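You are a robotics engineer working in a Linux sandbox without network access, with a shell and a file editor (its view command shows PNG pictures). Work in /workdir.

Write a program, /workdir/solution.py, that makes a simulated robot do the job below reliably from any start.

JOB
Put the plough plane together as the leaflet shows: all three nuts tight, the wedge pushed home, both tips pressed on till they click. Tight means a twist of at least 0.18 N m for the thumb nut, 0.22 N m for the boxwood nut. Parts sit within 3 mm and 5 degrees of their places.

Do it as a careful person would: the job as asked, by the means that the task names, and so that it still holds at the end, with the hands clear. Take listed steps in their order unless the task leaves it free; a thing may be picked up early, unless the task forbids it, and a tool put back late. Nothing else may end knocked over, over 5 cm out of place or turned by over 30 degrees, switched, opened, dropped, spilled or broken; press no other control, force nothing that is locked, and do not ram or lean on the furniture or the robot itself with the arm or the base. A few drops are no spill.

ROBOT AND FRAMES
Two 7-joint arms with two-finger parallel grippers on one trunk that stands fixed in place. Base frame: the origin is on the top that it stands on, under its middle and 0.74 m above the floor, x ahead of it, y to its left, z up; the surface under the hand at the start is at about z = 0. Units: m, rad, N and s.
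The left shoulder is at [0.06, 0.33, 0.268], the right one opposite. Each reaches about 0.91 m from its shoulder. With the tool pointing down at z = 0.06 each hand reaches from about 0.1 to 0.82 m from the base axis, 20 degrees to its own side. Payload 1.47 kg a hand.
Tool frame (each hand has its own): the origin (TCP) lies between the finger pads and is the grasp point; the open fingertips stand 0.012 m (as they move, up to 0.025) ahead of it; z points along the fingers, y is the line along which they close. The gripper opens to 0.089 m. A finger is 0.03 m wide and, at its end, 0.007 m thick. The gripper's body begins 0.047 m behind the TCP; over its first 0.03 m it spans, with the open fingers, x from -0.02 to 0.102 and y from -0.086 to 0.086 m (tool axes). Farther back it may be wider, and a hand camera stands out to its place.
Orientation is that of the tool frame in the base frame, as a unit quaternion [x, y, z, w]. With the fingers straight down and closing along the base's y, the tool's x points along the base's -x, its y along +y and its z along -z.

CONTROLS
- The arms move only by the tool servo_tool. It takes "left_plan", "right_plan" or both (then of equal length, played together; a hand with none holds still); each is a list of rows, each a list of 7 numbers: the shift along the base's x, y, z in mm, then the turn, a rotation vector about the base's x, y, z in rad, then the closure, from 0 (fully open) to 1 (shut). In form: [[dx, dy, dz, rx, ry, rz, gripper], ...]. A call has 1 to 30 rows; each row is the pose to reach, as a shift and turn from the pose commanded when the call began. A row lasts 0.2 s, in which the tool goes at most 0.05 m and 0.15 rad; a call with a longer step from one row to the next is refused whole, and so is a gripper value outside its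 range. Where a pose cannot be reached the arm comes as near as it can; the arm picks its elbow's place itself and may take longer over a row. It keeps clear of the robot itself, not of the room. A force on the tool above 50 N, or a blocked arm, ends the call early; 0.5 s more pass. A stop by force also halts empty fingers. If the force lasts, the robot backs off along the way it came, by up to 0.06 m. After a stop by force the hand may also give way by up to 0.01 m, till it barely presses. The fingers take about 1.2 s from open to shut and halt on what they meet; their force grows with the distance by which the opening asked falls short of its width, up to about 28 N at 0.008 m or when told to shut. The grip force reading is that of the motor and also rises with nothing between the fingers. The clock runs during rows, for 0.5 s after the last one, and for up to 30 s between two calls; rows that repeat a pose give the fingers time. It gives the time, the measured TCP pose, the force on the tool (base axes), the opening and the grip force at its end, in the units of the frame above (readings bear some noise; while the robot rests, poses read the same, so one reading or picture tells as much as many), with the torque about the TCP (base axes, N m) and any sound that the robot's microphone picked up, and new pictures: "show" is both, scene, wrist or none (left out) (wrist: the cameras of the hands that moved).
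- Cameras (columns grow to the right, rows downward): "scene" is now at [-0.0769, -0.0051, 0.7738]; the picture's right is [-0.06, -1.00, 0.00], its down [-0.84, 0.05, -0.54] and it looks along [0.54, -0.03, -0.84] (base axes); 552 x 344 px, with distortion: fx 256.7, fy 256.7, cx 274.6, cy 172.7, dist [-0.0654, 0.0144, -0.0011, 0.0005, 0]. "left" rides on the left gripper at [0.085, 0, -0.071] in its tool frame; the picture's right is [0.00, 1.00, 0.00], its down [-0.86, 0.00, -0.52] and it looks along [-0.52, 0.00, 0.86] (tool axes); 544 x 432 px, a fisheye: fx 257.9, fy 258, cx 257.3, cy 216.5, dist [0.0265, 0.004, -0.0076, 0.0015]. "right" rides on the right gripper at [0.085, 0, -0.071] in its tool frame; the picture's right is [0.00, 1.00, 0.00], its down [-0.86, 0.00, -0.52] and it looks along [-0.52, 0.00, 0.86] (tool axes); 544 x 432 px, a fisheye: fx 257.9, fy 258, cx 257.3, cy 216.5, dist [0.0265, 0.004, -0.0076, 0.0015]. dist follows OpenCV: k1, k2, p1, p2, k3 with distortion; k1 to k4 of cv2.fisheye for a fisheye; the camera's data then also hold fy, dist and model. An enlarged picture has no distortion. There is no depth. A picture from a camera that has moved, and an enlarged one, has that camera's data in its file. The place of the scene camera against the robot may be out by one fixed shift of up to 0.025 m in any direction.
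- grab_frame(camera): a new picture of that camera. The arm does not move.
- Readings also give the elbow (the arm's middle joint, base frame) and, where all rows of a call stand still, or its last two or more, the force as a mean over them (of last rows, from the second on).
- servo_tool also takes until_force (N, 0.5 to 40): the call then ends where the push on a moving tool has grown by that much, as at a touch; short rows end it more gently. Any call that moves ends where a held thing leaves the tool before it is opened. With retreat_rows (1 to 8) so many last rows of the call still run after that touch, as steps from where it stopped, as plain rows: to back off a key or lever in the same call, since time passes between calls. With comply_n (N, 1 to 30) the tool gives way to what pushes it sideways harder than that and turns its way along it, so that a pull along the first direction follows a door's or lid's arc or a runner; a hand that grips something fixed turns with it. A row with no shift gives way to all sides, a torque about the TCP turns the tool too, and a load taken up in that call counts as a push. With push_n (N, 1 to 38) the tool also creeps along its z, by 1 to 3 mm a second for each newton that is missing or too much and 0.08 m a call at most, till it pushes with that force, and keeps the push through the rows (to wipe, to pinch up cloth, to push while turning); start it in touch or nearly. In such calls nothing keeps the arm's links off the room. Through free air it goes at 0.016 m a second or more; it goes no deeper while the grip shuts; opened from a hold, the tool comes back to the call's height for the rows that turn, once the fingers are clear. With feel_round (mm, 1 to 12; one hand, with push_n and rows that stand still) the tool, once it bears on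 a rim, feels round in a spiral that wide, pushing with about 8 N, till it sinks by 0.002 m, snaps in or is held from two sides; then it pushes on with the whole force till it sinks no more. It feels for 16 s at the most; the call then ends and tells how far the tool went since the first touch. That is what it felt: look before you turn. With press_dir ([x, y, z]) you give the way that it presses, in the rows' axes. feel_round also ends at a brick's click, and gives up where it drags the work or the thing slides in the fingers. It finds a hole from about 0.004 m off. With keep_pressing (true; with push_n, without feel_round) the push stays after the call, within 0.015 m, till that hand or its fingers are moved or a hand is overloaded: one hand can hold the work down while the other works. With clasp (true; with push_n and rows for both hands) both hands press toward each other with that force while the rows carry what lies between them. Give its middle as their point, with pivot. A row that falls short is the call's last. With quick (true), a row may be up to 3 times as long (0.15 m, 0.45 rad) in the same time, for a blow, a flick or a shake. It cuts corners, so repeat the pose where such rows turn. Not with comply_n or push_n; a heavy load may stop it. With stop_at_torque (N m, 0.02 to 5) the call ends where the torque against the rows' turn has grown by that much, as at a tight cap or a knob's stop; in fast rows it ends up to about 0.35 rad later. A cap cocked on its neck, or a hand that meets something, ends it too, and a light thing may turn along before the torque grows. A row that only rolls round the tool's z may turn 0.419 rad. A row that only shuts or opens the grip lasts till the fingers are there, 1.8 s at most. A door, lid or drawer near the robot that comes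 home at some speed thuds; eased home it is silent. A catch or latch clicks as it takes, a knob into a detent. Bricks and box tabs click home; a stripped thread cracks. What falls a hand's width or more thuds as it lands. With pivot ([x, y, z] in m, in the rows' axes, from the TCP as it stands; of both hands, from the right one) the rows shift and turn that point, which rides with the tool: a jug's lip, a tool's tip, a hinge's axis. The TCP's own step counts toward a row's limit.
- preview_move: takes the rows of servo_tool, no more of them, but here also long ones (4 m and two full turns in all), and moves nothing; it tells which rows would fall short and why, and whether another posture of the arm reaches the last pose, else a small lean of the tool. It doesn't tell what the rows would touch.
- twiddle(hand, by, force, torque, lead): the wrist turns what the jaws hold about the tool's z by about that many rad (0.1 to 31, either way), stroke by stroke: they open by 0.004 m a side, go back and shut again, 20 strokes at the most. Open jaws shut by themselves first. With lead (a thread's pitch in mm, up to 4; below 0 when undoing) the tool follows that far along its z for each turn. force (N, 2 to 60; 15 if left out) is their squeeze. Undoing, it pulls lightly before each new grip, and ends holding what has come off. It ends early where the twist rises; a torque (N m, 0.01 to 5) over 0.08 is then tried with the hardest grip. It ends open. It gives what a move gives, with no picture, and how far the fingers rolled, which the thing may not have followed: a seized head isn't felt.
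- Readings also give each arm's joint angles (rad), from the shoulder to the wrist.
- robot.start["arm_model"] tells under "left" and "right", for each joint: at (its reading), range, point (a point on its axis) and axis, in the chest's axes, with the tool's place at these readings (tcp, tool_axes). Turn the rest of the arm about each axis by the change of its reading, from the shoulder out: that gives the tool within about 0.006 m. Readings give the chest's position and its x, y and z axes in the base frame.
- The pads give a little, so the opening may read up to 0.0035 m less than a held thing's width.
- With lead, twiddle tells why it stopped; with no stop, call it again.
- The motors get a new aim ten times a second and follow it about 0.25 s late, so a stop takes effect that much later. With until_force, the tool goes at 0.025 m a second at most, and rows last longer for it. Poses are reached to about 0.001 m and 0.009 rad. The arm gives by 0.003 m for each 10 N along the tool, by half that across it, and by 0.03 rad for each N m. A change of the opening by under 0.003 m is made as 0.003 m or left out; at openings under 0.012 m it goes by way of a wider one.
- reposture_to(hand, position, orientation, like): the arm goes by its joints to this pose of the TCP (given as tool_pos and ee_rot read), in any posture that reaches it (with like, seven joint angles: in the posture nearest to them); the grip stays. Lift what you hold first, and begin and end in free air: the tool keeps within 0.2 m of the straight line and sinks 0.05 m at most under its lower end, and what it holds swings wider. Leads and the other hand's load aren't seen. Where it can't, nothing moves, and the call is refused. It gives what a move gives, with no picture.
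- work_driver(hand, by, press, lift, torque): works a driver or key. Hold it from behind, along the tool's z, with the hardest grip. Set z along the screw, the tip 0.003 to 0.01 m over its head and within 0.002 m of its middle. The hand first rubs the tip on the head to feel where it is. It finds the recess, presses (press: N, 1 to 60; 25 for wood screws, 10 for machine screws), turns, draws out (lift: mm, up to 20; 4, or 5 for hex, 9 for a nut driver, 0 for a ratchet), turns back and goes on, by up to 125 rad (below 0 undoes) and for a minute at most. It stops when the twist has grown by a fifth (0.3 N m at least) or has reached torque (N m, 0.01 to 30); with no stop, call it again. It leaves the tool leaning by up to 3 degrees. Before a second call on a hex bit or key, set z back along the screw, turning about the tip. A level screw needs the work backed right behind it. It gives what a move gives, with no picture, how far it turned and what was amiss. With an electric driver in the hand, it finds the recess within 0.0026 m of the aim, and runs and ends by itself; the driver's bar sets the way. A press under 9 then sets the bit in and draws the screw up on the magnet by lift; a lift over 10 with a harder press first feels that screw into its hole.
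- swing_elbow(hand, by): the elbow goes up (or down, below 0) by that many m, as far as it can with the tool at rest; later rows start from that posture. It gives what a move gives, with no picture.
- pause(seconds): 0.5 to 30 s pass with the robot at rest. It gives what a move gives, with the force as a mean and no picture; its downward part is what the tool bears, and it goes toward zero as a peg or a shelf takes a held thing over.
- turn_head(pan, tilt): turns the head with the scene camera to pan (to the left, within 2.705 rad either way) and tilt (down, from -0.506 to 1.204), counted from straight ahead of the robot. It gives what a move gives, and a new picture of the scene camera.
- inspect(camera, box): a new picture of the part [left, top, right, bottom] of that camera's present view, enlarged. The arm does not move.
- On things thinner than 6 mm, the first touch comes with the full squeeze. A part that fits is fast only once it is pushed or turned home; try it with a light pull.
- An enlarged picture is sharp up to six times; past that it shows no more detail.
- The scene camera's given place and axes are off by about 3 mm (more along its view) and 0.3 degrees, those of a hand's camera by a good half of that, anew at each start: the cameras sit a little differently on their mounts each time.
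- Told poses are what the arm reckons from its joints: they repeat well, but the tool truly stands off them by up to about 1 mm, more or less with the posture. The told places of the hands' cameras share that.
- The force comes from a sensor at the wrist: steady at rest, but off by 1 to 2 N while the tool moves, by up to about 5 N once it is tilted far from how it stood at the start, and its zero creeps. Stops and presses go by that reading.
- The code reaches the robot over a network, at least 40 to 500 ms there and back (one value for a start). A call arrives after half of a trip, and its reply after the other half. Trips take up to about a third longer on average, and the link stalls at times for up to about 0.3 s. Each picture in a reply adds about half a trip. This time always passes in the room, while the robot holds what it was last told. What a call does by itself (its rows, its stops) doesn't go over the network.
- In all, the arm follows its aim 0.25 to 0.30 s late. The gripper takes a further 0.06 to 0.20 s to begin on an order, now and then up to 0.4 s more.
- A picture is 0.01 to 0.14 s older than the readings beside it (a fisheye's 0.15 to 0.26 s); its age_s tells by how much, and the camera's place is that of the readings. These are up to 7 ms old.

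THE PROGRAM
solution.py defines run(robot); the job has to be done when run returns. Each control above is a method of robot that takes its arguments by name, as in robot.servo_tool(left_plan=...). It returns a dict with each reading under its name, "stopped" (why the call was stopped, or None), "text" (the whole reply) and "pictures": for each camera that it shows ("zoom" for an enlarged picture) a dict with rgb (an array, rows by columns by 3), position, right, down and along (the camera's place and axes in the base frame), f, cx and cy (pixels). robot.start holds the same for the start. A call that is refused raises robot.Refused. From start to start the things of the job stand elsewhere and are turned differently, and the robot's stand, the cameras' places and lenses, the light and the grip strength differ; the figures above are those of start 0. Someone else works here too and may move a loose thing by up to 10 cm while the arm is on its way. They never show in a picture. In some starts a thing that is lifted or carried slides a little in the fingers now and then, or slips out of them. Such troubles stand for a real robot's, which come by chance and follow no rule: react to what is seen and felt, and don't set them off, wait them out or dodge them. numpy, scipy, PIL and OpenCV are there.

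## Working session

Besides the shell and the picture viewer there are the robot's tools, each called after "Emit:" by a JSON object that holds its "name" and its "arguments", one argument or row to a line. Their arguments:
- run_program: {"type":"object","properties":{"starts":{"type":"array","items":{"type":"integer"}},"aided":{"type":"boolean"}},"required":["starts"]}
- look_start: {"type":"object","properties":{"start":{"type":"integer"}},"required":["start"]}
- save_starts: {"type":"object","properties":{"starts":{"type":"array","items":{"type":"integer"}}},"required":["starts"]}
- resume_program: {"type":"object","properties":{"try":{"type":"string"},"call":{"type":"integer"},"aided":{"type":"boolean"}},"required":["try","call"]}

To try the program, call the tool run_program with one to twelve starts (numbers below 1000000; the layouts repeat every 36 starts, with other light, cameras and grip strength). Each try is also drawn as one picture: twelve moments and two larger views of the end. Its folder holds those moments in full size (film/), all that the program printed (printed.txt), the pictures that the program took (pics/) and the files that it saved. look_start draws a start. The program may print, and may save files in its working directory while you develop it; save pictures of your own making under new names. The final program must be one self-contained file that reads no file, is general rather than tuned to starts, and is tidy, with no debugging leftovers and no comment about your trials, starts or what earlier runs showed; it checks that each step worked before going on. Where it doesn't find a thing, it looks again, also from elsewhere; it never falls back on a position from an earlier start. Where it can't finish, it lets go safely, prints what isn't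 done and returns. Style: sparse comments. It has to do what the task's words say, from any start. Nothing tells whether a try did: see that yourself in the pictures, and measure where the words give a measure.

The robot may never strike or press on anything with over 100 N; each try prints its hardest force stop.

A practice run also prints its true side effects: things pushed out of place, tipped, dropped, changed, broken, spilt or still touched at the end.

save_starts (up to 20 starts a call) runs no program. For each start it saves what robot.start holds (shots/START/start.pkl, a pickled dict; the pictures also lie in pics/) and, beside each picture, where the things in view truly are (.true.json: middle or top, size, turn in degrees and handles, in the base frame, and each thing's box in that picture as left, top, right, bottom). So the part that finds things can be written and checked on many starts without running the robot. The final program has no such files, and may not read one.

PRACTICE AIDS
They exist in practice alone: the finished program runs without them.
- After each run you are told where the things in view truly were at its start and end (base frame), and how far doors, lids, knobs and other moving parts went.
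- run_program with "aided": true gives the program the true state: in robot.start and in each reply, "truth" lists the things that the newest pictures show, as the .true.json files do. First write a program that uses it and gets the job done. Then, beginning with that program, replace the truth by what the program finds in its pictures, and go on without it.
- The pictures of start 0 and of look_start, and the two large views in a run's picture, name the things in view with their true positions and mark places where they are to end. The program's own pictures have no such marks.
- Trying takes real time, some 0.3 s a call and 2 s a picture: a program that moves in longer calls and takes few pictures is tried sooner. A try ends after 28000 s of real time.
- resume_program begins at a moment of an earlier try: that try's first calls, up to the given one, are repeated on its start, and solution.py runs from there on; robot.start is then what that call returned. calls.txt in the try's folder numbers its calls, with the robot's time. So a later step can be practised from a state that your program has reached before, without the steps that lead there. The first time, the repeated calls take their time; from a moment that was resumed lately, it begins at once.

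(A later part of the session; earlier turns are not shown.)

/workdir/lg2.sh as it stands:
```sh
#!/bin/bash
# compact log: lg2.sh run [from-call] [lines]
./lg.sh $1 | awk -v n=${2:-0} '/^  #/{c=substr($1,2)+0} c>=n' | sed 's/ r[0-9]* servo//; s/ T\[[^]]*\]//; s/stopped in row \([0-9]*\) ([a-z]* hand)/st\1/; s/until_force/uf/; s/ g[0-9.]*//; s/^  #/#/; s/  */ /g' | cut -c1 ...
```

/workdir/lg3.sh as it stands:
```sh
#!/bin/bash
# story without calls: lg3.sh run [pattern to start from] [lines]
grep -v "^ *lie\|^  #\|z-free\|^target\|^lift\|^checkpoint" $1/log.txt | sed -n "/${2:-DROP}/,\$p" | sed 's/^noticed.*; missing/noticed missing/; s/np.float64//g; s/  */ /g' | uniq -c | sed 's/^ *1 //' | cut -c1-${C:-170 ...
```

Emit:
{"name": "run_program", "arguments": {
  "starts": [188,189,190,191,192,193,194,195],
  "aided": true
}}

```text
start 188: the program ran to its end; ended at 816 s after 441 calls; force stops 0; side effects: none; picture: runs/042_start188/film.png
truly, at the start (base frame, m): plough stock middle [0.206, 0.157, 0.02], turned 151.0 degrees; wedge middle [0.507, -0.044, 0.006], turned -8.0 degrees; depth stop middle [0.698, 0.282, 0.014], turned -161.0 degrees; spacer collar middle [0.266, 0.008, 0.006], turned -114.0 degrees; brass washer middle [0.695, -0.035, 0.019], turned 0.0 degrees; spacer collar middle [0.237, -0.06, 0.006], turned 10.0 degrees; brass washer middle [0.75, -0.035, 0.019], turned 0.0 degrees; thumb nut middle [0.695, 0.116, 0.008], turned 117.0 degrees; boxwood nut middle [0.482, 0.189, 0.008], turned 90.0 degrees; arm tip middle [0.399, 0.196, 0.009], turned 165.0 degrees; boxwood nut middle [0.745, 0.273, 0.008], turned 95.0 degrees; arm tip middle [0.652, -0.137, 0.009], turned -143.0 degrees; leaflet middle [0.415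, 0.362, 0.133], turned -3.0 degrees; plough fence middle [0.5, 0.056, 0.061], turned 0.0 degrees
truly, at the end (base frame, m): plough stock middle [0.499, 0.035, 0.07], turned 0.0 degrees; wedge middle [0.507, -0.044, 0.006], turned -8.0 degrees; depth stop middle [0.499, 0.038, 0.086], turned 0.0 degrees; spacer collar middle [0.439, 0.035, 0.044], turned -130.0 degrees; brass washer middle [0.695, -0.035, 0.019], turned 0.0 degrees; spacer collar middle [0.56, 0.034, 0.044], turned -19.0 degrees; brass washer middle [0.75, -0.035, 0.019], turned 0.0 degrees; thumb nut middle [0.839, 0.129, 0.013], turned -27.0 degrees; boxwood nut middle [0.482, 0.189, 0.008], turned 90.0 degrees; arm tip middle [0.399, 0.196, 0.009], turned 165.0 degrees; boxwood nut middle [0.745, 0.273, 0.008], turned 95.0 degrees; arm tip middle [0.652, -0.137, 0.009], turned -143.0 degrees; leaflet middle [0.415, 0.362, 0.133], turned -3.0 degrees
PLAN {2: 0.39, 9: 0.52, 11: 0.64, 4: 0.39, 7: 0.36}
DROP at fence frame [-0.19  0.07  0.14]
With the stock: the part slipped out of the fingers.
DROP at fence frame [0.14 0.06 0.19]
With the thumb nut: the part slipped out of the fingers.
With the thumb nut: the thumb nut lies where no hand can get at it.
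With the thumb nut: the thumb nut lies where no hand can get at it.
With the thumb nut: the thumb nut lies where no hand can get at it.
With the thumb nut: the thumb nut is not where it was.
With the thumb nut: the thumb nut lies where no hand can get at it.
With the thumb nut: the thumb nut is not where it was.
With the thumb nut: the thumb nut lies where no hand can get at it.
With the thumb nut: the thumb nut is not where it was.
With the thumb nut: the thumb nut is not where it was.
With the thumb nut: the thumb nut is not where it was.
Stopped: no thumb nut is to be seen. Not done: thumb nut, brass washer, brass washer, boxwood nut, boxwood nut, wedge, arm tip, arm tip.

start 189: the program ran to its end; ended at 983 s after 406 calls; force stops 0; side effects: none; picture: runs/042_start189/film.png
truly, at the start (base frame, m): plough stock middle [0.559, 0.156, 0.02], turned -102.0 degrees; wedge middle [0.798, -0.149, 0.006], turned -158.0 degrees; depth stop middle [0.393, 0.121, 0.014], turned 8.0 degrees; spacer collar middle [0.665, 0.03, 0.006], turned 26.0 degrees; brass washer middle [0.305, 0.035, 0.019], turned -180.0 degrees; spacer collar middle [0.694, 0.149, 0.006], turned 65.0 degrees; brass washer middle [0.25, 0.035, 0.019], turned -180.0 degrees; thumb nut middle [0.048, -0.061, 0.008], turned 4.0 degrees; boxwood nut middle [0.429, 0.154, 0.008], turned 94.0 degrees; arm tip middle [0.307, -0.022, 0.009], turned -152.0 degrees; boxwood nut middle [0.313, -0.207, 0.008], turned -147.0 degrees; arm tip middle [0.363, 0.109, 0.009], turned 91.0 degrees; plough fence middle [0.5, -0.056, 0.061], turned -180.0 degrees; leaflet middle [0.55, -0.376, 0.133], turned -179.0 degrees
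truly, at the end (base frame, m): plough stock middle [0.501, -0.036, 0.07], turned -180.0 degrees; wedge middle [0.476, -0.015, 0.065], turned -50.0 degrees; depth stop middle [0.501, -0.038, 0.086], turned -180.0 degrees; spacer collar middle [0.561, -0.035, 0.044], turned 11.0 degrees; brass washer middle [0.561, -0.036, 0.082], turned 53.0 degrees; spacer collar middle [0.441, -0.036, 0.044], turned 35.0 degrees; brass washer middle [0.441, -0.036, 0.082], turned -159.0 degrees; thumb nut middle [0.501, -0.031, 0.09], turned -152.0 degrees; boxwood nut middle [0.561, -0.035, 0.092], turned -124.0 degrees; arm tip middle [0.561, -0.035, 0.113], turned -107.0 degrees; boxwood nut middle [0.441, -0.035, 0.092], turned 95.0 degrees; arm tip middle [0.441, -0.035, 0.113], turned 18.0 degrees; leaflet middle [0.55, -0.376, 0.133], turned -179.0 degrees
PLAN {5: 0.49, 11: 0.24, 9: 0.46, 8: 0.4, 0: 0.24}
DROP at fence frame [-0.16 -0.07  0.09]
With the spacer collar: the part slipped out of the fingers.
DROP at fence frame [ 0.12 -0.05  0.18]
With the brass washer: the part slipped out of the fingers.
DROP at fence frame [0.14 0.11 0.12]
With the boxwood nut: the part slipped out of the fingers.
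DROP at fence frame [ 0.03 -0.15  0.13]
With the wedge: the part slipped out of the fingers.
DROP at fence frame [ 0.14 -0.14  0.09]
With the arm tip: the part slipped out of the fingers.
With the arm tip: no hand can get at the arm tip.
The plough plane is assembled.

start 190: the program ran to its end; ended at 888 s after 427 calls; force stops 0; side effects: none; picture: runs/042_start190/film.png
truly, at the start (base frame, m): plough stock middle [0.732, 0.12, 0.02], turned -17.0 degrees; wedge middle [0.597, -0.138, 0.006], turned -2.0 degrees; depth stop middle [0.341, 0.041, 0.017], turned -131.0 degrees; spacer collar middle [0.379, 0.02, 0.006], turned -171.0 degrees; brass washer middle [0.305, 0.035, 0.019], turned -180.0 degrees; spacer collar middle [0.53, 0.082, 0.006], turned -136.0 degrees; brass washer middle [0.25, 0.035, 0.019], turned 180.0 degrees; thumb nut middle [0.229, -0.151, 0.008], turned 89.0 degrees; boxwood nut middle [0.304, 0.166, 0.008], turned -83.0 degrees; arm tip middle [0.083, -0.15, 0.009], turned -133.0 degrees; boxwood nut middle [0.094, -0.001, 0.008], turned 104.0 degrees; arm tip middle [0.411, -0.21, 0.009], turned 157.0 degrees; leaflet middle [0.447, -0.352, 0.133], turned 178.0 degrees; plough fence middle [0.5, -0.056, 0.061], turned 180.0 degrees
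truly, at the end (base frame, m): plough stock middle [0.501, -0.036, 0.07], turned -180.0 degrees; wedge middle [0.476, -0.015, 0.065], turned -50.0 degrees; depth stop middle [0.501, -0.038, 0.086], turned -180.0 degrees; spacer collar middle [0.441, -0.035, 0.044], turned 110.0 degrees; brass washer middle [0.561, -0.035, 0.082], turned 39.0 degrees; spacer collar middle [0.561, -0.036, 0.044], turned -123.0 degrees; brass washer middle [0.441, -0.036, 0.082], turned -164.0 degrees; thumb nut middle [0.501, -0.031, 0.09], turned 22.0 degrees; boxwood nut middle [0.561, -0.036, 0.092], turned 58.0 degrees; arm tip middle [0.441, -0.035, 0.113], turned -104.0 degrees; boxwood nut middle [0.441, -0.035, 0.092], turned -87.0 degrees; arm tip middle [0.561, -0.036, 0.113], turned 157.0 degrees; leaflet middle [0.447, -0.352, 0.133], turned 178.0 degrees
PLAN {1: 0.31, 4: 0.37, 3: 0.16, 5: 0.27, 0: 0.44}
DROP at fence frame [-0.04 -0.09  0.11]
With the spacer collar: the part slipped out of the fingers.
DROP at fence frame [ 0.12 -0.05  0.15]
With the spacer collar: the part slipped out of the fingers.
With the stock: the stock is not where it was.
DROP at fence frame [0.20 0.05 0.11]
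With the depth stop: the part slipped out of the fingers.
DROP at fence frame [0.18 0.07 0.12]
With the thumb nut: the part slipped out of the fingers.
DROP at fence frame [ 0.19 -0.07  0.16]
With the brass washer: the part slipped out of the fingers.
The plough plane is assembled.

start 191: the program ran to its end; ended at 817 s after 366 calls; force stops 0; side effects: none; picture: runs/042_start191/film.png
truly, at the start (base frame, m): plough stock middle [0.732, 0.012, 0.02], turned -83.0 degrees; wedge middle [0.875, -0.156, 0.006], turned -121.0 degrees; depth stop middle [0.205, 0.105, 0.009], turned -119.0 degrees; spacer collar middle [0.539, -0.197, 0.006], turned -169.0 degrees; brass washer middle [0.305, 0.035, 0.019], turned -180.0 degrees; spacer collar middle [0.634, -0.133, 0.006], turned 112.0 degrees; brass washer middle [0.25, 0.035, 0.019], turned 180.0 degrees; thumb nut middle [0.138, -0.067, 0.008], turned -99.0 degrees; boxwood nut middle [0.439, 0.116, 0.008], turned 65.0 degrees; arm tip middle [0.387, 0.06, 0.009], turned 16.0 degrees; boxwood nut middle [0.327, -0.151, 0.008], turned 73.0 degrees; arm tip middle [0.199, 0.13, 0.009], turned 144.0 degrees; leaflet middle [0.424, -0.359, 0.133], turned -176.0 degrees; plough fence middle [0.5, -0.056, 0.061], turned 180.0 degrees
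truly, at the end (base frame, m): plough stock middle [0.5, -0.036, 0.07], turned -180.0 degrees; wedge middle [0.476, -0.016, 0.065], turned -50.0 degrees; depth stop middle [0.5, -0.038, 0.086], turned -180.0 degrees; spacer collar middle [0.561, -0.036, 0.044], turned -138.0 degrees; brass washer middle [0.561, -0.036, 0.082], turned -179.0 degrees; spacer collar middle [0.44, -0.036, 0.044], turned 112.0 degrees; brass washer middle [0.44, -0.036, 0.082], turned 168.0 degrees; thumb nut middle [0.5, -0.032, 0.09], turned 75.0 degrees; boxwood nut middle [0.56, -0.036, 0.092], turned -155.0 degrees; arm tip middle [0.524, 0.209, 0.009], turned -69.0 degrees; boxwood nut middle [0.44, -0.036, 0.092], turned -130.0 degrees; arm tip middle [0.199, 0.13, 0.009], turned 144.0 degrees; plough fence middle [0.5, -0.057, 0.061], turned 180.0 degrees; leaflet middle [0.424, -0.359, 0.133], turned -176.0 degrees
PLAN {0: 0.36, 5: 0.11, 6: 0.55, 11: 0.55, 10: 0.68}
DROP at fence frame [-0.04  0.13  0.11]
With the spacer collar: the part slipped out of the fingers.
DROP at fence frame [ 0.19 -0.07  0.12]
With the brass washer: the part slipped out of the fingers.
DROP at fence frame [ 0.17 -0.04  0.13]
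With the brass washer: the part slipped out of the fingers.
With the brass washer: the brass washer was not caught by the fingers.
With the boxwood nut: the boxwood nut has not taken the thread.
With the boxwood nut: the boxwood nut has not taken the thread.
With the wedge: the wedge was not caught by the fingers.
DROP at fence frame [ 0.01 -0.04  0.17]
With the arm tip: the part slipped out of the fingers.
Could not look there: the left arm has no clear way.
Could not look there: the left arm has no clear way.
Could not look there: the left arm has no clear way.
Could not look there: the left arm has no clear way.
Could not look there: the left arm has no clear way.
Could not look there: the left arm has no clear way.
Could not look there: the left arm has no clear way.
Could not look there: the left arm has no clear way.
Could not look there: the left arm has no clear way.
Could not look there: the left arm has no clear way.
Could not look there: the left arm has no clear way.
With the arm tip: the left arm has no clear way.
With the arm tip: the left arm has no clear way.
With the arm tip: the left arm has no clear way.
With the arm tip: the left arm has no clear way.
With the arm tip: the left arm has no clear way.
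With the arm tip: the left arm has no clear way.
With the arm tip: the left arm has no clear way.
With the arm tip: the left arm has no clear way.
With the arm tip: the left arm has no clear way.
With the arm tip: the left arm has no clear way.
With the arm tip: the left arm has no clear way.
With the arm tip: the left arm has no clear way.
Stopped: the arm tip could not be fitted. Not done: arm tip, arm tip.
While moving clear: the left arm has no clear way.

start 192: the program ran to its end; ended at 911 s after 409 calls; force stops 0; side effects: none; picture: runs/042_start192/film.png
truly, at the start (base frame, m): plough stock middle [0.627, 0.184, 0.02], turned -32.0 degrees; wedge middle [0.497, -0.151, 0.006], turned 141.0 degrees; depth stop middle [0.237, 0.111, 0.009], turned -54.0 degrees; spacer collar middle [0.667, -0.17, 0.006], turned -100.0 degrees; brass washer middle [0.305, 0.035, 0.019], turned -180.0 degrees; spacer collar middle [0.688, 0.008, 0.006], turned -27.0 degrees; brass washer middle [0.25, 0.035, 0.019], turned 180.0 degrees; thumb nut middle [0.212, -0.075, 0.008], turned -149.0 degrees; boxwood nut middle [0.417, 0.074, 0.008], turned 172.0 degrees; arm tip middle [0.375, -0.193, 0.009], turned 167.0 degrees; boxwood nut middle [0.325, -0.066, 0.008], turned -115.0 degrees; arm tip middle [0.244, -0.185, 0.009], turned -160.0 degrees; leaflet middle [0.533, -0.35, 0.133], turned -179.0 degrees; plough fence middle [0.5, -0.056, 0.061], turned 180.0 degrees
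truly, at the end (base frame, m): plough stock middle [0.501, -0.036, 0.07], turned -180.0 degrees; wedge middle [0.475, -0.016, 0.065], turned -50.0 degrees; depth stop middle [0.501, -0.038, 0.086], turned -179.0 degrees; spacer collar middle [0.441, -0.036, 0.044], turned 78.0 degrees; brass washer middle [0.561, -0.036, 0.082], turned -143.0 degrees; spacer collar middle [0.561, -0.036, 0.044], turned -74.0 degrees; brass washer middle [0.441, -0.036, 0.082], turned -169.0 degrees; thumb nut middle [0.5, -0.032, 0.09], turned 83.0 degrees; boxwood nut middle [0.561, -0.036, 0.092], turned -40.0 degrees; arm tip middle [0.561, -0.036, 0.113], turned 167.0 degrees; boxwood nut middle [0.441, -0.036, 0.092], turned 40.0 degrees; arm tip middle [0.441, -0.036, 0.113], turned -130.0 degrees; leaflet middle [0.533, -0.35, 0.133], turned -179.0 degrees
PLAN {5: 0.29, 1: 0.69, 9: 0.44, 4: 0.56, 0: 0.4}
DROP at fence frame [-0.16 -0.03  0.11]
With the spacer collar: the part slipped out of the fingers.
DROP at fence frame [-0.00  0.04  0.16]
With the spacer collar: the part slipped out of the fingers.
DROP at fence frame [0.13 0.02 0.14]
With the thumb nut: the part slipped out of the fingers.
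With the thumb nut: the part slipped out of the fingers.
DROP at fence frame [ 0.19 -0.07  0.16]
With the brass washer: the part slipped out of the fingers.
With the boxwood nut: the boxwood nut was not caught by the fingers.
DROP at fence frame [0.03 0.04 0.17]
With the wedge: the part slipped out of the fingers.
The plough plane is assembled.

start 193: the program ran to its end; ended at 949 s after 360 calls; force stops 0; side effects: none; picture: runs/042_start193/film.png
truly, at the start (base frame, m): plough stock middle [0.729, 0.215, 0.02], turned 37.0 degrees; wedge middle [0.787, -0.035, 0.006], turned -179.0 degrees; depth stop middle [0.504, 0.068, 0.009], turned 10.0 degrees; spacer collar middle [0.663, -0.214, 0.006], turned 109.0 degrees; brass washer middle [0.355, 0.035, 0.019], turned -180.0 degrees; spacer collar middle [0.571, 0.042, 0.006], turned 125.0 degrees; brass washer middle [0.3, 0.035, 0.019], turned -180.0 degrees; thumb nut middle [0.348, -0.212, 0.008], turned 159.0 degrees; boxwood nut middle [0.53, 0.137, 0.008], turned -159.0 degrees; arm tip middle [0.395, -0.075, 0.009], turned 163.0 degrees; boxwood nut middle [0.341, -0.034, 0.008], turned 179.0 degrees; arm tip middle [0.524, -0.215, 0.009], turned 43.0 degrees; leaflet middle [0.466, -0.355, 0.133], turned -179.0 degrees; plough fence middle [0.55, -0.056, 0.061], turned -180.0 degrees
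truly, at the end (base frame, m): plough stock middle [0.55, -0.036, 0.07], turned -180.0 degrees; wedge middle [0.525, -0.015, 0.065], turned -50.0 degrees; depth stop middle [0.55, -0.038, 0.086], turned -180.0 degrees; spacer collar middle [0.49, -0.035, 0.044], turned 64.0 degrees; brass washer middle [0.61, -0.035, 0.082], turned -165.0 degrees; spacer collar middle [0.61, -0.036, 0.044], turned 128.0 degrees; brass washer middle [0.49, -0.036, 0.082], turned -180.0 degrees; thumb nut middle [0.55, -0.031, 0.09], turned 141.0 degrees; boxwood nut middle [0.61, -0.035, 0.092], turned -32.0 degrees; arm tip middle [0.61, -0.035, 0.113], turned 178.0 degrees; boxwood nut middle [0.49, -0.035, 0.092], turned -41.0 degrees; arm tip middle [0.49, -0.035, 0.113], turned -86.0 degrees; leaflet middle [0.466, -0.357, 0.133], turned -179.0 degrees
PLAN {4: 0.54, 0: 0.58, 9: 0.42, 2: 0.47, 11: 0.34}
DROP at fence frame [-0.03 -0.05  0.19]
With the spacer collar: the part slipped out of the fingers.
DROP at fence frame [-0.11 -0.15  0.19]
With the stock: the part slipped out of the fingers.
DROP at fence frame [0.10 0.09 0.14]
With the thumb nut: the part slipped out of the fingers.
DROP at fence frame [ 0.06 -0.13  0.17]
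With the wedge: the part slipped out of the fingers.
DROP at fence frame [0.03 0.14 0.10]
With the arm tip: the part slipped out of the fingers.
The plough plane is assembled.

start 194: the program ran to its end; ended at 877 s after 384 calls; force stops 0; side effects: none; picture: runs/042_start194/film.png
truly, at the start (base frame, m): plough stock middle [0.722, 0.008, 0.02], turned 11.0 degrees; wedge middle [0.457, -0.148, 0.006], turned -150.0 degrees; depth stop middle [0.345, -0.15, 0.009], turned 20.0 degrees; spacer collar middle [0.591, 0.205, 0.006], turned -40.0 degrees; brass washer middle [0.255, 0.035, 0.019], turned -180.0 degrees; spacer collar middle [0.559, 0.041, 0.006], turned 4.0 degrees; brass washer middle [0.2, 0.035, 0.019], turned -180.0 degrees; thumb nut middle [0.471, 0.127, 0.008], turned -98.0 degrees; boxwood nut middle [0.273, -0.058, 0.008], turned 158.0 degrees; arm tip middle [0.48, -0.212, 0.009], turned -172.0 degrees; boxwood nut middle [0.197, -0.15, 0.008], turned 76.0 degrees; arm tip middle [0.624, -0.19, 0.009], turned 151.0 degrees; leaflet middle [0.37, -0.375, 0.133], turned 180.0 degrees; plough fence middle [0.45, -0.056, 0.061], turned -180.0 degrees
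truly, at the end (base frame, m): plough stock middle [0.45, -0.036, 0.07], turned -180.0 degrees; wedge middle [0.425, -0.015, 0.065], turned -50.0 degrees; depth stop middle [0.451, -0.038, 0.086], turned -180.0 degrees; spacer collar middle [0.39, -0.036, 0.044], turned -69.0 degrees; brass washer middle [0.511, -0.036, 0.082], turned 154.0 degrees; spacer collar middle [0.51, -0.036, 0.044], turned 3.0 degrees; brass washer middle [0.391, -0.036, 0.082], turned 169.0 degrees; thumb nut middle [0.45, -0.032, 0.09], turned 31.0 degrees; boxwood nut middle [0.51, -0.035, 0.092], turned -47.0 degrees; arm tip middle [0.51, -0.035, 0.113], turned 172.0 degrees; boxwood nut middle [0.39, -0.035, 0.092], turned -116.0 degrees; arm tip middle [0.39, -0.035, 0.113], turned 151.0 degrees; leaflet middle [0.37, -0.375, 0.133], turned 180.0 degrees
PLAN {6: 0.62, 9: 0.15, 2: 0.67, 8: 0.18, 5: 0.41}
DROP at fence frame [-0.10  0.01  0.18]
With the stock: the part slipped out of the fingers.
DROP at fence frame [ 0.16 -0.06  0.18]
With the brass washer: the part slipped out of the fingers.
DROP at fence frame [ 0.14 -0.03  0.15]
With the brass washer: the part slipped out of the fingers.
DROP at fence frame [0.23 0.10 0.10]
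With the boxwood nut: the part slipped out of the fingers.
DROP at fence frame [0.06 0.12 0.17]
With the wedge: the part slipped out of the fingers.
The plough plane is assembled.

start 195: the program ran to its end; ended at 919 s after 394 calls; force stops 0; side effects: none; picture: runs/042_start195/film.png
truly, at the start (base frame, m): plough stock middle [0.739, 0.11, 0.02], turned 138.0 degrees; wedge middle [0.501, -0.206, 0.006], turned -66.0 degrees; depth stop middle [0.278, -0.095, 0.009], turned 76.0 degrees; spacer collar middle [0.715, -0.184, 0.006], turned -35.0 degrees; brass washer middle [0.355, 0.035, 0.019], turned -180.0 degrees; spacer collar middle [0.836, -0.146, 0.006], turned 134.0 degrees; brass washer middle [0.3, 0.035, 0.019], turned 180.0 degrees; thumb nut middle [0.367, -0.115, 0.008], turned 145.0 degrees; boxwood nut middle [0.7, -0.073, 0.008], turned -143.0 degrees; arm tip middle [0.377, 0.117, 0.009], turned 107.0 degrees; boxwood nut middle [0.182, -0.218, 0.008], turned -87.0 degrees; arm tip middle [0.292, -0.068, 0.009], turned 124.0 degrees; plough fence middle [0.55, -0.056, 0.061], turned 180.0 degrees; leaflet middle [0.562, -0.373, 0.133], turned -178.0 degrees
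truly, at the end (base frame, m): plough stock middle [0.551, -0.036, 0.07], turned -180.0 degrees; wedge middle [0.526, -0.015, 0.065], turned -50.0 degrees; depth stop middle [0.551, -0.038, 0.086], turned -180.0 degrees; spacer collar middle [0.611, -0.036, 0.044], turned -20.0 degrees; brass washer middle [0.61, -0.035, 0.082], turned -165.0 degrees; brass washer middle [0.491, -0.036, 0.082], turned -14.0 degrees; thumb nut middle [0.551, -0.032, 0.09], turned -111.0 degrees; boxwood nut middle [0.611, -0.035, 0.092], turned 12.0 degrees; arm tip middle [0.611, -0.035, 0.113], turned 107.0 degrees; boxwood nut middle [0.491, -0.036, 0.092], turned 83.0 degrees; arm tip middle [0.491, -0.036, 0.113], turned 118.0 degrees; leaflet middle [0.562, -0.373, 0.133], turned -178.0 degrees
PLAN {6: 0.33, 2: 0.51, 1: 0.65, 4: 0.42, 3: 0.27}
DROP at fence frame [ 0.06 -0.03  0.16]
With the spacer collar: the part slipped out of the fingers.
DROP at fence frame [-0.11 -0.08  0.15]
With the stock: the part slipped out of the fingers.
DROP at fence frame [0.27 0.05 0.17]
With the depth stop: the part slipped out of the fingers.
DROP at fence frame [0.12 0.06 0.18]
With the thumb nut: the part slipped out of the fingers.
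DROP at fence frame [ 0.21 -0.06  0.11]
With the brass washer: the part slipped out of the fingers.
With the arm tip: the arm tip is not where it was.
The plough plane is assembled.
```

```bash
cd /workdir && ls runs/042_start191/noway*; python3 /tmp/nw.py $(ls runs/042_start191/noway*|head -1); C=190 ./lg2.sh runs/042_start191 340 30 | grep -v "^ lie\|^via"
```

```text
runs/042_start191/noway366.pkl
runs/042_start191/noway366.pkl left q [ 0.58  0.07 -0.5   2.85  2.7   0.89 -2.99] within 0.001330000000000331 clear [0.09] way [0.04] p [0.46 0.24 0.06] tilt 1.0969301961908773 goal [0.33 0.52 0.44] 0.0 14
   limits [-3.05 -2.02 -3.05 -0.05 -3.05 -1.66 -3.05] [3.05 2.06 3.05 3.16 3.05 3.11 3.05]
    0.05 1 [0.46 0.24 0.08] None
    0.14 5 [0.46 0.24 0.16] None
    0.22 9 [0.46 0.24 0.24] None
    0.3 13 [0.46 0.24 0.32] None
   plan [False, False, False] 0.2596883773803711
#340 t772.0 left=7 p[0.4905,0.003,0.1663] F[0.2,-0.5,0.3] w0.0152
DROP at [0.49 0.00 0.17] fence frame [ 0.01 -0.04 0.17]
 TRUTH new arm tip [591.00 282.00 15.00] yaw -126.0 tilt 178
#341 t773.3 left=1 p[0.4903,0.0032,0.1662] F[0.0,-0.2,0.3] w0.0269 heard: thud
 TRUTH new arm tip [571.00 281.00 8.00] yaw -87.0 tilt 90
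#342 t774.9 left=1 p[0.4903,0.0032,0.1662] F[0.0,-0.2,0.3] w0.0
FAILED the part slipped out of the fingers ['set_tip:2145', '_bring:2365', 'bring:1898', 'go:1487', 'travel:1043', '_follow:2356', 'grip:870', 'servo:845', 'check_hold:850']
#343 t776.2 left=1 p[0.4903,0.0033,0.1661] F[0.0,-0.2,0.3] w0.0226
#344 t778.6 left=7 p[0.4922,0.0044,0.1999] F[0.0,-0.2,0.6] w0.0226
noticed arm tip [199.91 129.46 -0.00] 0.65; missing ['arm tip']
#349 t787.6 left=16 p[0.3316,0.5182,0.4388] F[0.2,0.0,1.1] w0.0226
noticed arm tip [199.91 129.46 -0.00] 0.65; arm tip [563.08 282.44 7.87] 0.62; missing []
== pick arm tip [0.56 0.28 0.01] []
#358 t798.2 left=15 p[0.5759,0.2842,0.0754] F[0.1,0.1,0.6] w0.0226
look arm tip [-0.99 -2.20 -0.00] -1.48 0.92 tilt 90.0 [arm t truth-seen [-0.08 0.29 0.13] tilt 90]
#360 t802.1 left=6 uf=6 p[0.5748,0.2813,0.0301] F[0.0,0.1,0.7] w0.0226
#361 t803.6 left=1 p[0.5747,0.2812,0.0298] F[-0.1,-0.2,0.6] w0.0152
 TRUTH new arm tip [531.00 205.00 38.00] yaw -73.0 tilt 27
#362 t809.9 left=18 p[0.5138,0.2137,0.0511] F[1.2,1.8,0.9] w0.0152
```

```bash
cd /workdir && ./lg3.sh runs/042_start188 "DROP at .*0.14 *0.06" 22; echo; ./lg3.sh runs/042_start191 "== pick boxwood" 42 | cut -c1-150
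```

```text
DROP at [0.64 0.09 0.19] fence frame [0.14 0.06 0.19]
 TRUTH new thumb nut [722.00 187.00 13.00] yaw 15.0 tilt 80
 TRUTH new thumb nut [825.00 137.00 13.00] yaw 153.0 tilt 90
FAILED the part slipped out of the fingers ['start_nut:2027', '_bring:2365', 'bring:1898', 'go:1487', 'travel:1043', '_follow:2356', 'grip:870', 'servo:845', 'check_hold:
 TRUTH new thumb nut [839.00 129.00 13.00] yaw -27.0 tilt 90
noticed missing ['thumb nut']
noticed missing []
== pick thumb nut [0.84 0.12 0.01] []
FAILED the thumb nut lies where no hand can get at it ['pick:1843', 'lose:1597']
noticed missing []
== pick thumb nut [0.83 0.12 0.01] []
FAILED the thumb nut lies where no hand can get at it ['pick:1843', 'lose:1597']
noticed missing ['thumb nut']
noticed missing []
== pick thumb nut [0.84 0.12 0.01] []
FAILED the thumb nut lies where no hand can get at it ['pick:1843', 'lose:1597']
noticed missing []
== pick thumb nut [ 0.81 -0.04 0.04] []
look thumb nut [ 0.55 -8.46 -5.11] -0.75 0.39 tilt 101.74 [thumb truth-seen [ 37.86 177.49 -15.38] tilt 90]
FAILED the thumb nut is not where it was ['pick:1844', 'take:1664', 'close_look:1609', 'lose:1597']
      2 noticed missing ['thumb nut']
noticed missing []

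== pick boxwood nut [0.44 0.12 0.00] [((0.0), 'left', (0, 0)), ((0.01), 'left', (0, 0))]
look boxwood nut [ 0.63 -0.96 0.00] -0.0 0.68 tilt 0.0 [boxwo truth-seen [-0.24 0.48 -0.00] tilt 0]
held [ 1.32 -0.33 0.34] -0.0 0.62 free [ 0.25 -0.05 0.18] [-0.33 0.53 0.00] 0.62
feel 0 in by 7.0
touch at [ 0.00 0.00 11.66]
pull -5.4
gap boxwood nut [-0.17 -0.08 0.93] 0.59 [boxwo truth-seen [-2.16 0.62 -0.93] tilt 0] 
== pick boxwood nut [ 0.33 -0.15 -0.00] [((0.0), 'left', (0, 0)), ((0.01), 'left', (0, 0))]
look boxwood nut [ 2.35 -0.40 0.00] 0.0 0.6 tilt 0.0 [boxwo truth-seen [-0.80 -0.53 -0.00] tilt 0]
held [ 1.91 -0.21 0.95] 0.0 0.59 free [0.41 0.03 0.30] [ 0.21 0.81 -0.00] 0.63
feel 0 in by 7.0
touch at [ 0.00 0.00 18.78]
pull 0.0
FAILED the boxwood nut has not taken the thread ['start_nut:2046']
held [-0.74 0.09 -0.85] 0.0 0.44 free [1.64 0.00 1.41] [ 0.17 3.59 -0.01] 0.63
feel 0 in by 7.0
touch at [ 0.00 0.00 19.74]
pull -0.4
FAILED the boxwood nut has not taken the thread ['start_nut:2046']
held [-0.40 -0.11 -0.60] -0.0 0.55 free [0.96 0.01 0.67] [0.24 1.97 0.00] 0.61
feel 0 in by 7.0
touch at [ 0.00 0.00 10.91]
pull -4.9
gap boxwood nut [ 0.04 -0.01 0.50] 0.65 [boxwo truth-seen [ 0.31 -0.73 -0.50] tilt 0] 
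== pick wedge [ 0.88 -0.16 -0.00] []
calib right [-0.75 0.04 -2.57] 1.0
look wedge [-3.52 -0.10 -0.00] 0.34 0.79 tilt 0.0 [wedge truth-seen [ 0.67 -1.14 0.50] tilt 0]
FAILED the wedge was not caught by the fingers ['pick:1844', 'take:1677', 'lose:1597']
noticed missing []
== pick wedge [ 0.88 -0.16 0.00] []
look wedge [-0.24 0.07 -0.00] -0.53 0.8 tilt 0.0 [wedge truth-seen [ 1.20 -1.33 0.50] tilt 0]
 TRUTH new wedge [532.00 174.00 6.00] yaw -115.0 tilt 0
== pick wedge [ 0.53 0.17 -0.00] [((0.98), 'left', (0, 0.006)), ((1.13), 'left', (0, 0))]
look wedge [ 2.54 -0.73 0.00] 0.79 0.84 tilt 0.0 [wedge truth-seen [-0.28 0.36 0.50] tilt 0]
held [ 0.55 0.35 -0.75] 0.72 0.88 free [-0.08 0.02 -0.03] [0.00 0.10 0.04] 0.83
feel 0 in by 18.0
pushed to -2.12
gap wedge [-2.27 0.40 -0.02] 0.94 [wedge truth-seen [-0.32 0.07 0.04] tilt 1] [stock truth-seen [ 0.65 0.25 -0.17] tilt 0]
== pick arm tip [0.39 0.06 0.00] [((0.0), 'left', (0, 0)), ((0.02), 'left', (0, 0))]
look arm tip [ 1.46 -0.48 -0.00] -0.0 0.98 tilt 0.0 [arm t truth-seen [-0.25 0.00 0.00] tilt 0]
DROP at [0.49 0.00 0.17] fence frame [ 0.01 -0.04 0.17]
 TRUTH new arm tip [591.00 282.00 15.00] yaw -126.0 tilt 178
```

```bash
cd /workdir && ls && wc -l dev/*.py && cat build.py && cat dev/ed.py && cat /tmp/nw.py /tmp/drop.py
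```

```text
build.py
dev
dev_bak1
dev_bak2
dev_bak3
dev_bak4
dev_bak5
lg.sh
lg2.sh
lg3.sh
mont.py
pics
runs
shots
solution.py
start0
tab.py
   121 dev/a_geom.py
   129 dev/b_arm.py
    38 dev/base0.py
   348 dev/c_rig.py
   263 dev/d_shape.py
    11 dev/data.py
    80 dev/dbg.py
   215 dev/e_parts.py
     9 dev/ed.py
   232 dev/f_find.py
   110 dev/g_plan.py
   111 dev/geo_fit.py
    17 dev/geo_fit3.py
   120 dev/geo_lib.py
   832 dev/h_job.py
    49 dev/kin0.py
    22 dev/lib.py
    96 dev/mock.py
    25 dev/mock_patch.py
     5 dev/mock_patch_clean.py
     3 dev/old_consts.py
    25 dev/old_photo_run.py
    23 dev/reg.py
    11 dev/truth.py
  2895 total
"""python3 build.py [final] [resume=path] [stop=i]"""
import sys,os,re
a=dict(x.split('=') if '=' in x else (x,1) for x in sys.argv[1:])
P=[p for p in('a_geom','b_arm','d_shape','e_parts','c_rig','f_find','g_plan','h_job') if os.path.exists(f'dev/{p}.py')]
src=''.join(open(f'dev/{p}.py').read() for p in P)
if 'final' in a:
    src=''.join(l for l in src.splitlines(True) if '#DBG' not in l)
else:
    src+=f"\nRESUME={os.path.abspath(a['resume']) if 'resume' in a else None!r}\nSTOP_AT={a.get('stop')}\nONLY=[{a.get('only','')}]\n"+open('dev/dbg.py').read()+open('dev/truth.py').read()
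    if 'resume' in a:
        import pickle; print('resume at call',pickle.load(open(a['resume'],'rb'))['n'])
    if 'extra' in a: src+=open(a['extra']).read()
compile(src,'solution.py','exec'); open('solution.py','w').write(src)
def sub(f,a,b,n=1):
    f='/workdir/dev/'+f+'.py'; s=open(f).read(); assert s.count(a)>=1,(f,a); assert n==0 or s.count(a)==n,(f,a,s.count(a)); open(f,'w').write(s.replace(a,b))
def func(f,name,new):
    """replace a def (method or function) by name"""
    import re
    f='/workdir/dev/'+f+'.py'; s=open(f).read()
    m=list(re.finditer(r'^( *)def '+name+r'\(',s,re.M)); assert len(m)==1,(name,len(m)); m=m[0]; ind=len(m.group(1))
    rest=s[m.end():]; e=re.search(r'\n+(?= {0,%d}[^ \n])'%ind,rest); end=m.end()+(e.start() if e else len(rest.rstrip('\n')))
    open(f,'w').write(s[:m.start()]+new.strip('\n')+s[end:])
PIECES=('a_geom','b_arm','d_shape','e_parts','c_rig','f_find','g_plan','h_job')
exec(open('/workdir/dev/lib.py').read())
K={k.name:k for k in (COLLAR,STOCK,STOP,THUMB,WASHER,NUT,WEDGE,TIP)}
def noway(f):
    d=pickle.load(open(f,'rb')); n=int(f.split('start')[1].split('/')[0])%36
    class Rb: pass
    rb=Rb(); rb.start={**start(n),**d['state']}; job=Job(rb); R=job.room
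    R.fence,R.rack,R.leaflet=[None if x is None else Pose(*x) for x in d['room']]
    for n,p,m,held,fitted in d['parts']:
        R.parts.append(Part(K[n],Pose(p,m))); R.parts[-1].held,R.parts[-1].fitted=held,fitted
    job.rig.load=d['load']
    return job,d['h'],[(Pose(*g),[Pose(*x) for x in then]) for g,then in d['options']]
if __name__=='__main__':
  for f in sys.argv[1:]:
    job,h,options=noway(f); rig=job.rig; q=rig.joints(h); arm=rig.arms[h]
    print(f,h,'q',q,'within',arm.leeway(q),'clear',rig.clearance(h,q),'way',rig.way_clearance(h,*stacked([rig.pose(h)])),'p',rig.pose(h).p,'tilt',rig.pose(h).tilt,'goal',options[0][0].p,options[0][0].tilt,len(options))
    print('   limits',arm.low,arm.high)
    for hh,rise in rig.climb(h,rig.pose(h),q).items():
        t=rig.trace(h,q,rise); print('   ',hh,len(rise),rise[-1].p,None if t is None else (t[-1],rig.clearance(h,t).min()))
    t=time.time(); print('   plan',[bool(rig.plan(h,*o)) for o in options[:3]],time.time()-t)

_follow0,_bring0=Rig.follow,Job.bring
_PLAN={}
def _follow(self,h,poses,**o):
    f=getattr(self,'drop_at',None)
    if f is None: return _follow0(self,h,poses,**o)
    self.drop_at=None
    _follow0(self,h,poses[:max(2,int(len(poses)*f+.5))],**o)
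    log('DROP at',self.pose(h).p,'fence frame',self.room.fence.inv()(self.pose(h).p))
    print('DROP at fence frame',self.room.fence.inv()(self.pose(h).p))
    self.grip(h,min(OPEN,self.width(h)+.012)); self.grip(h,0)
    raise Failed('drop did not work')
def _bring(self,seat):
    if not _PLAN:
        r=np.random.default_rng(int(abs(self.rig.robot.start['pictures']['scene']['position'][0])*1e7))
        for i in r.choice(12,5,replace=False): _PLAN[int(i)]=round(r.uniform(.1,.7),2)
        print('PLAN',_PLAN)
    i=self.seats.index(seat)
    if _PLAN.get(i): self.rig.drop_at=_PLAN[i]; _PLAN[i]=None
    return _bring0(self,seat)
Rig.follow,Job.bring=_follow,_bring
```

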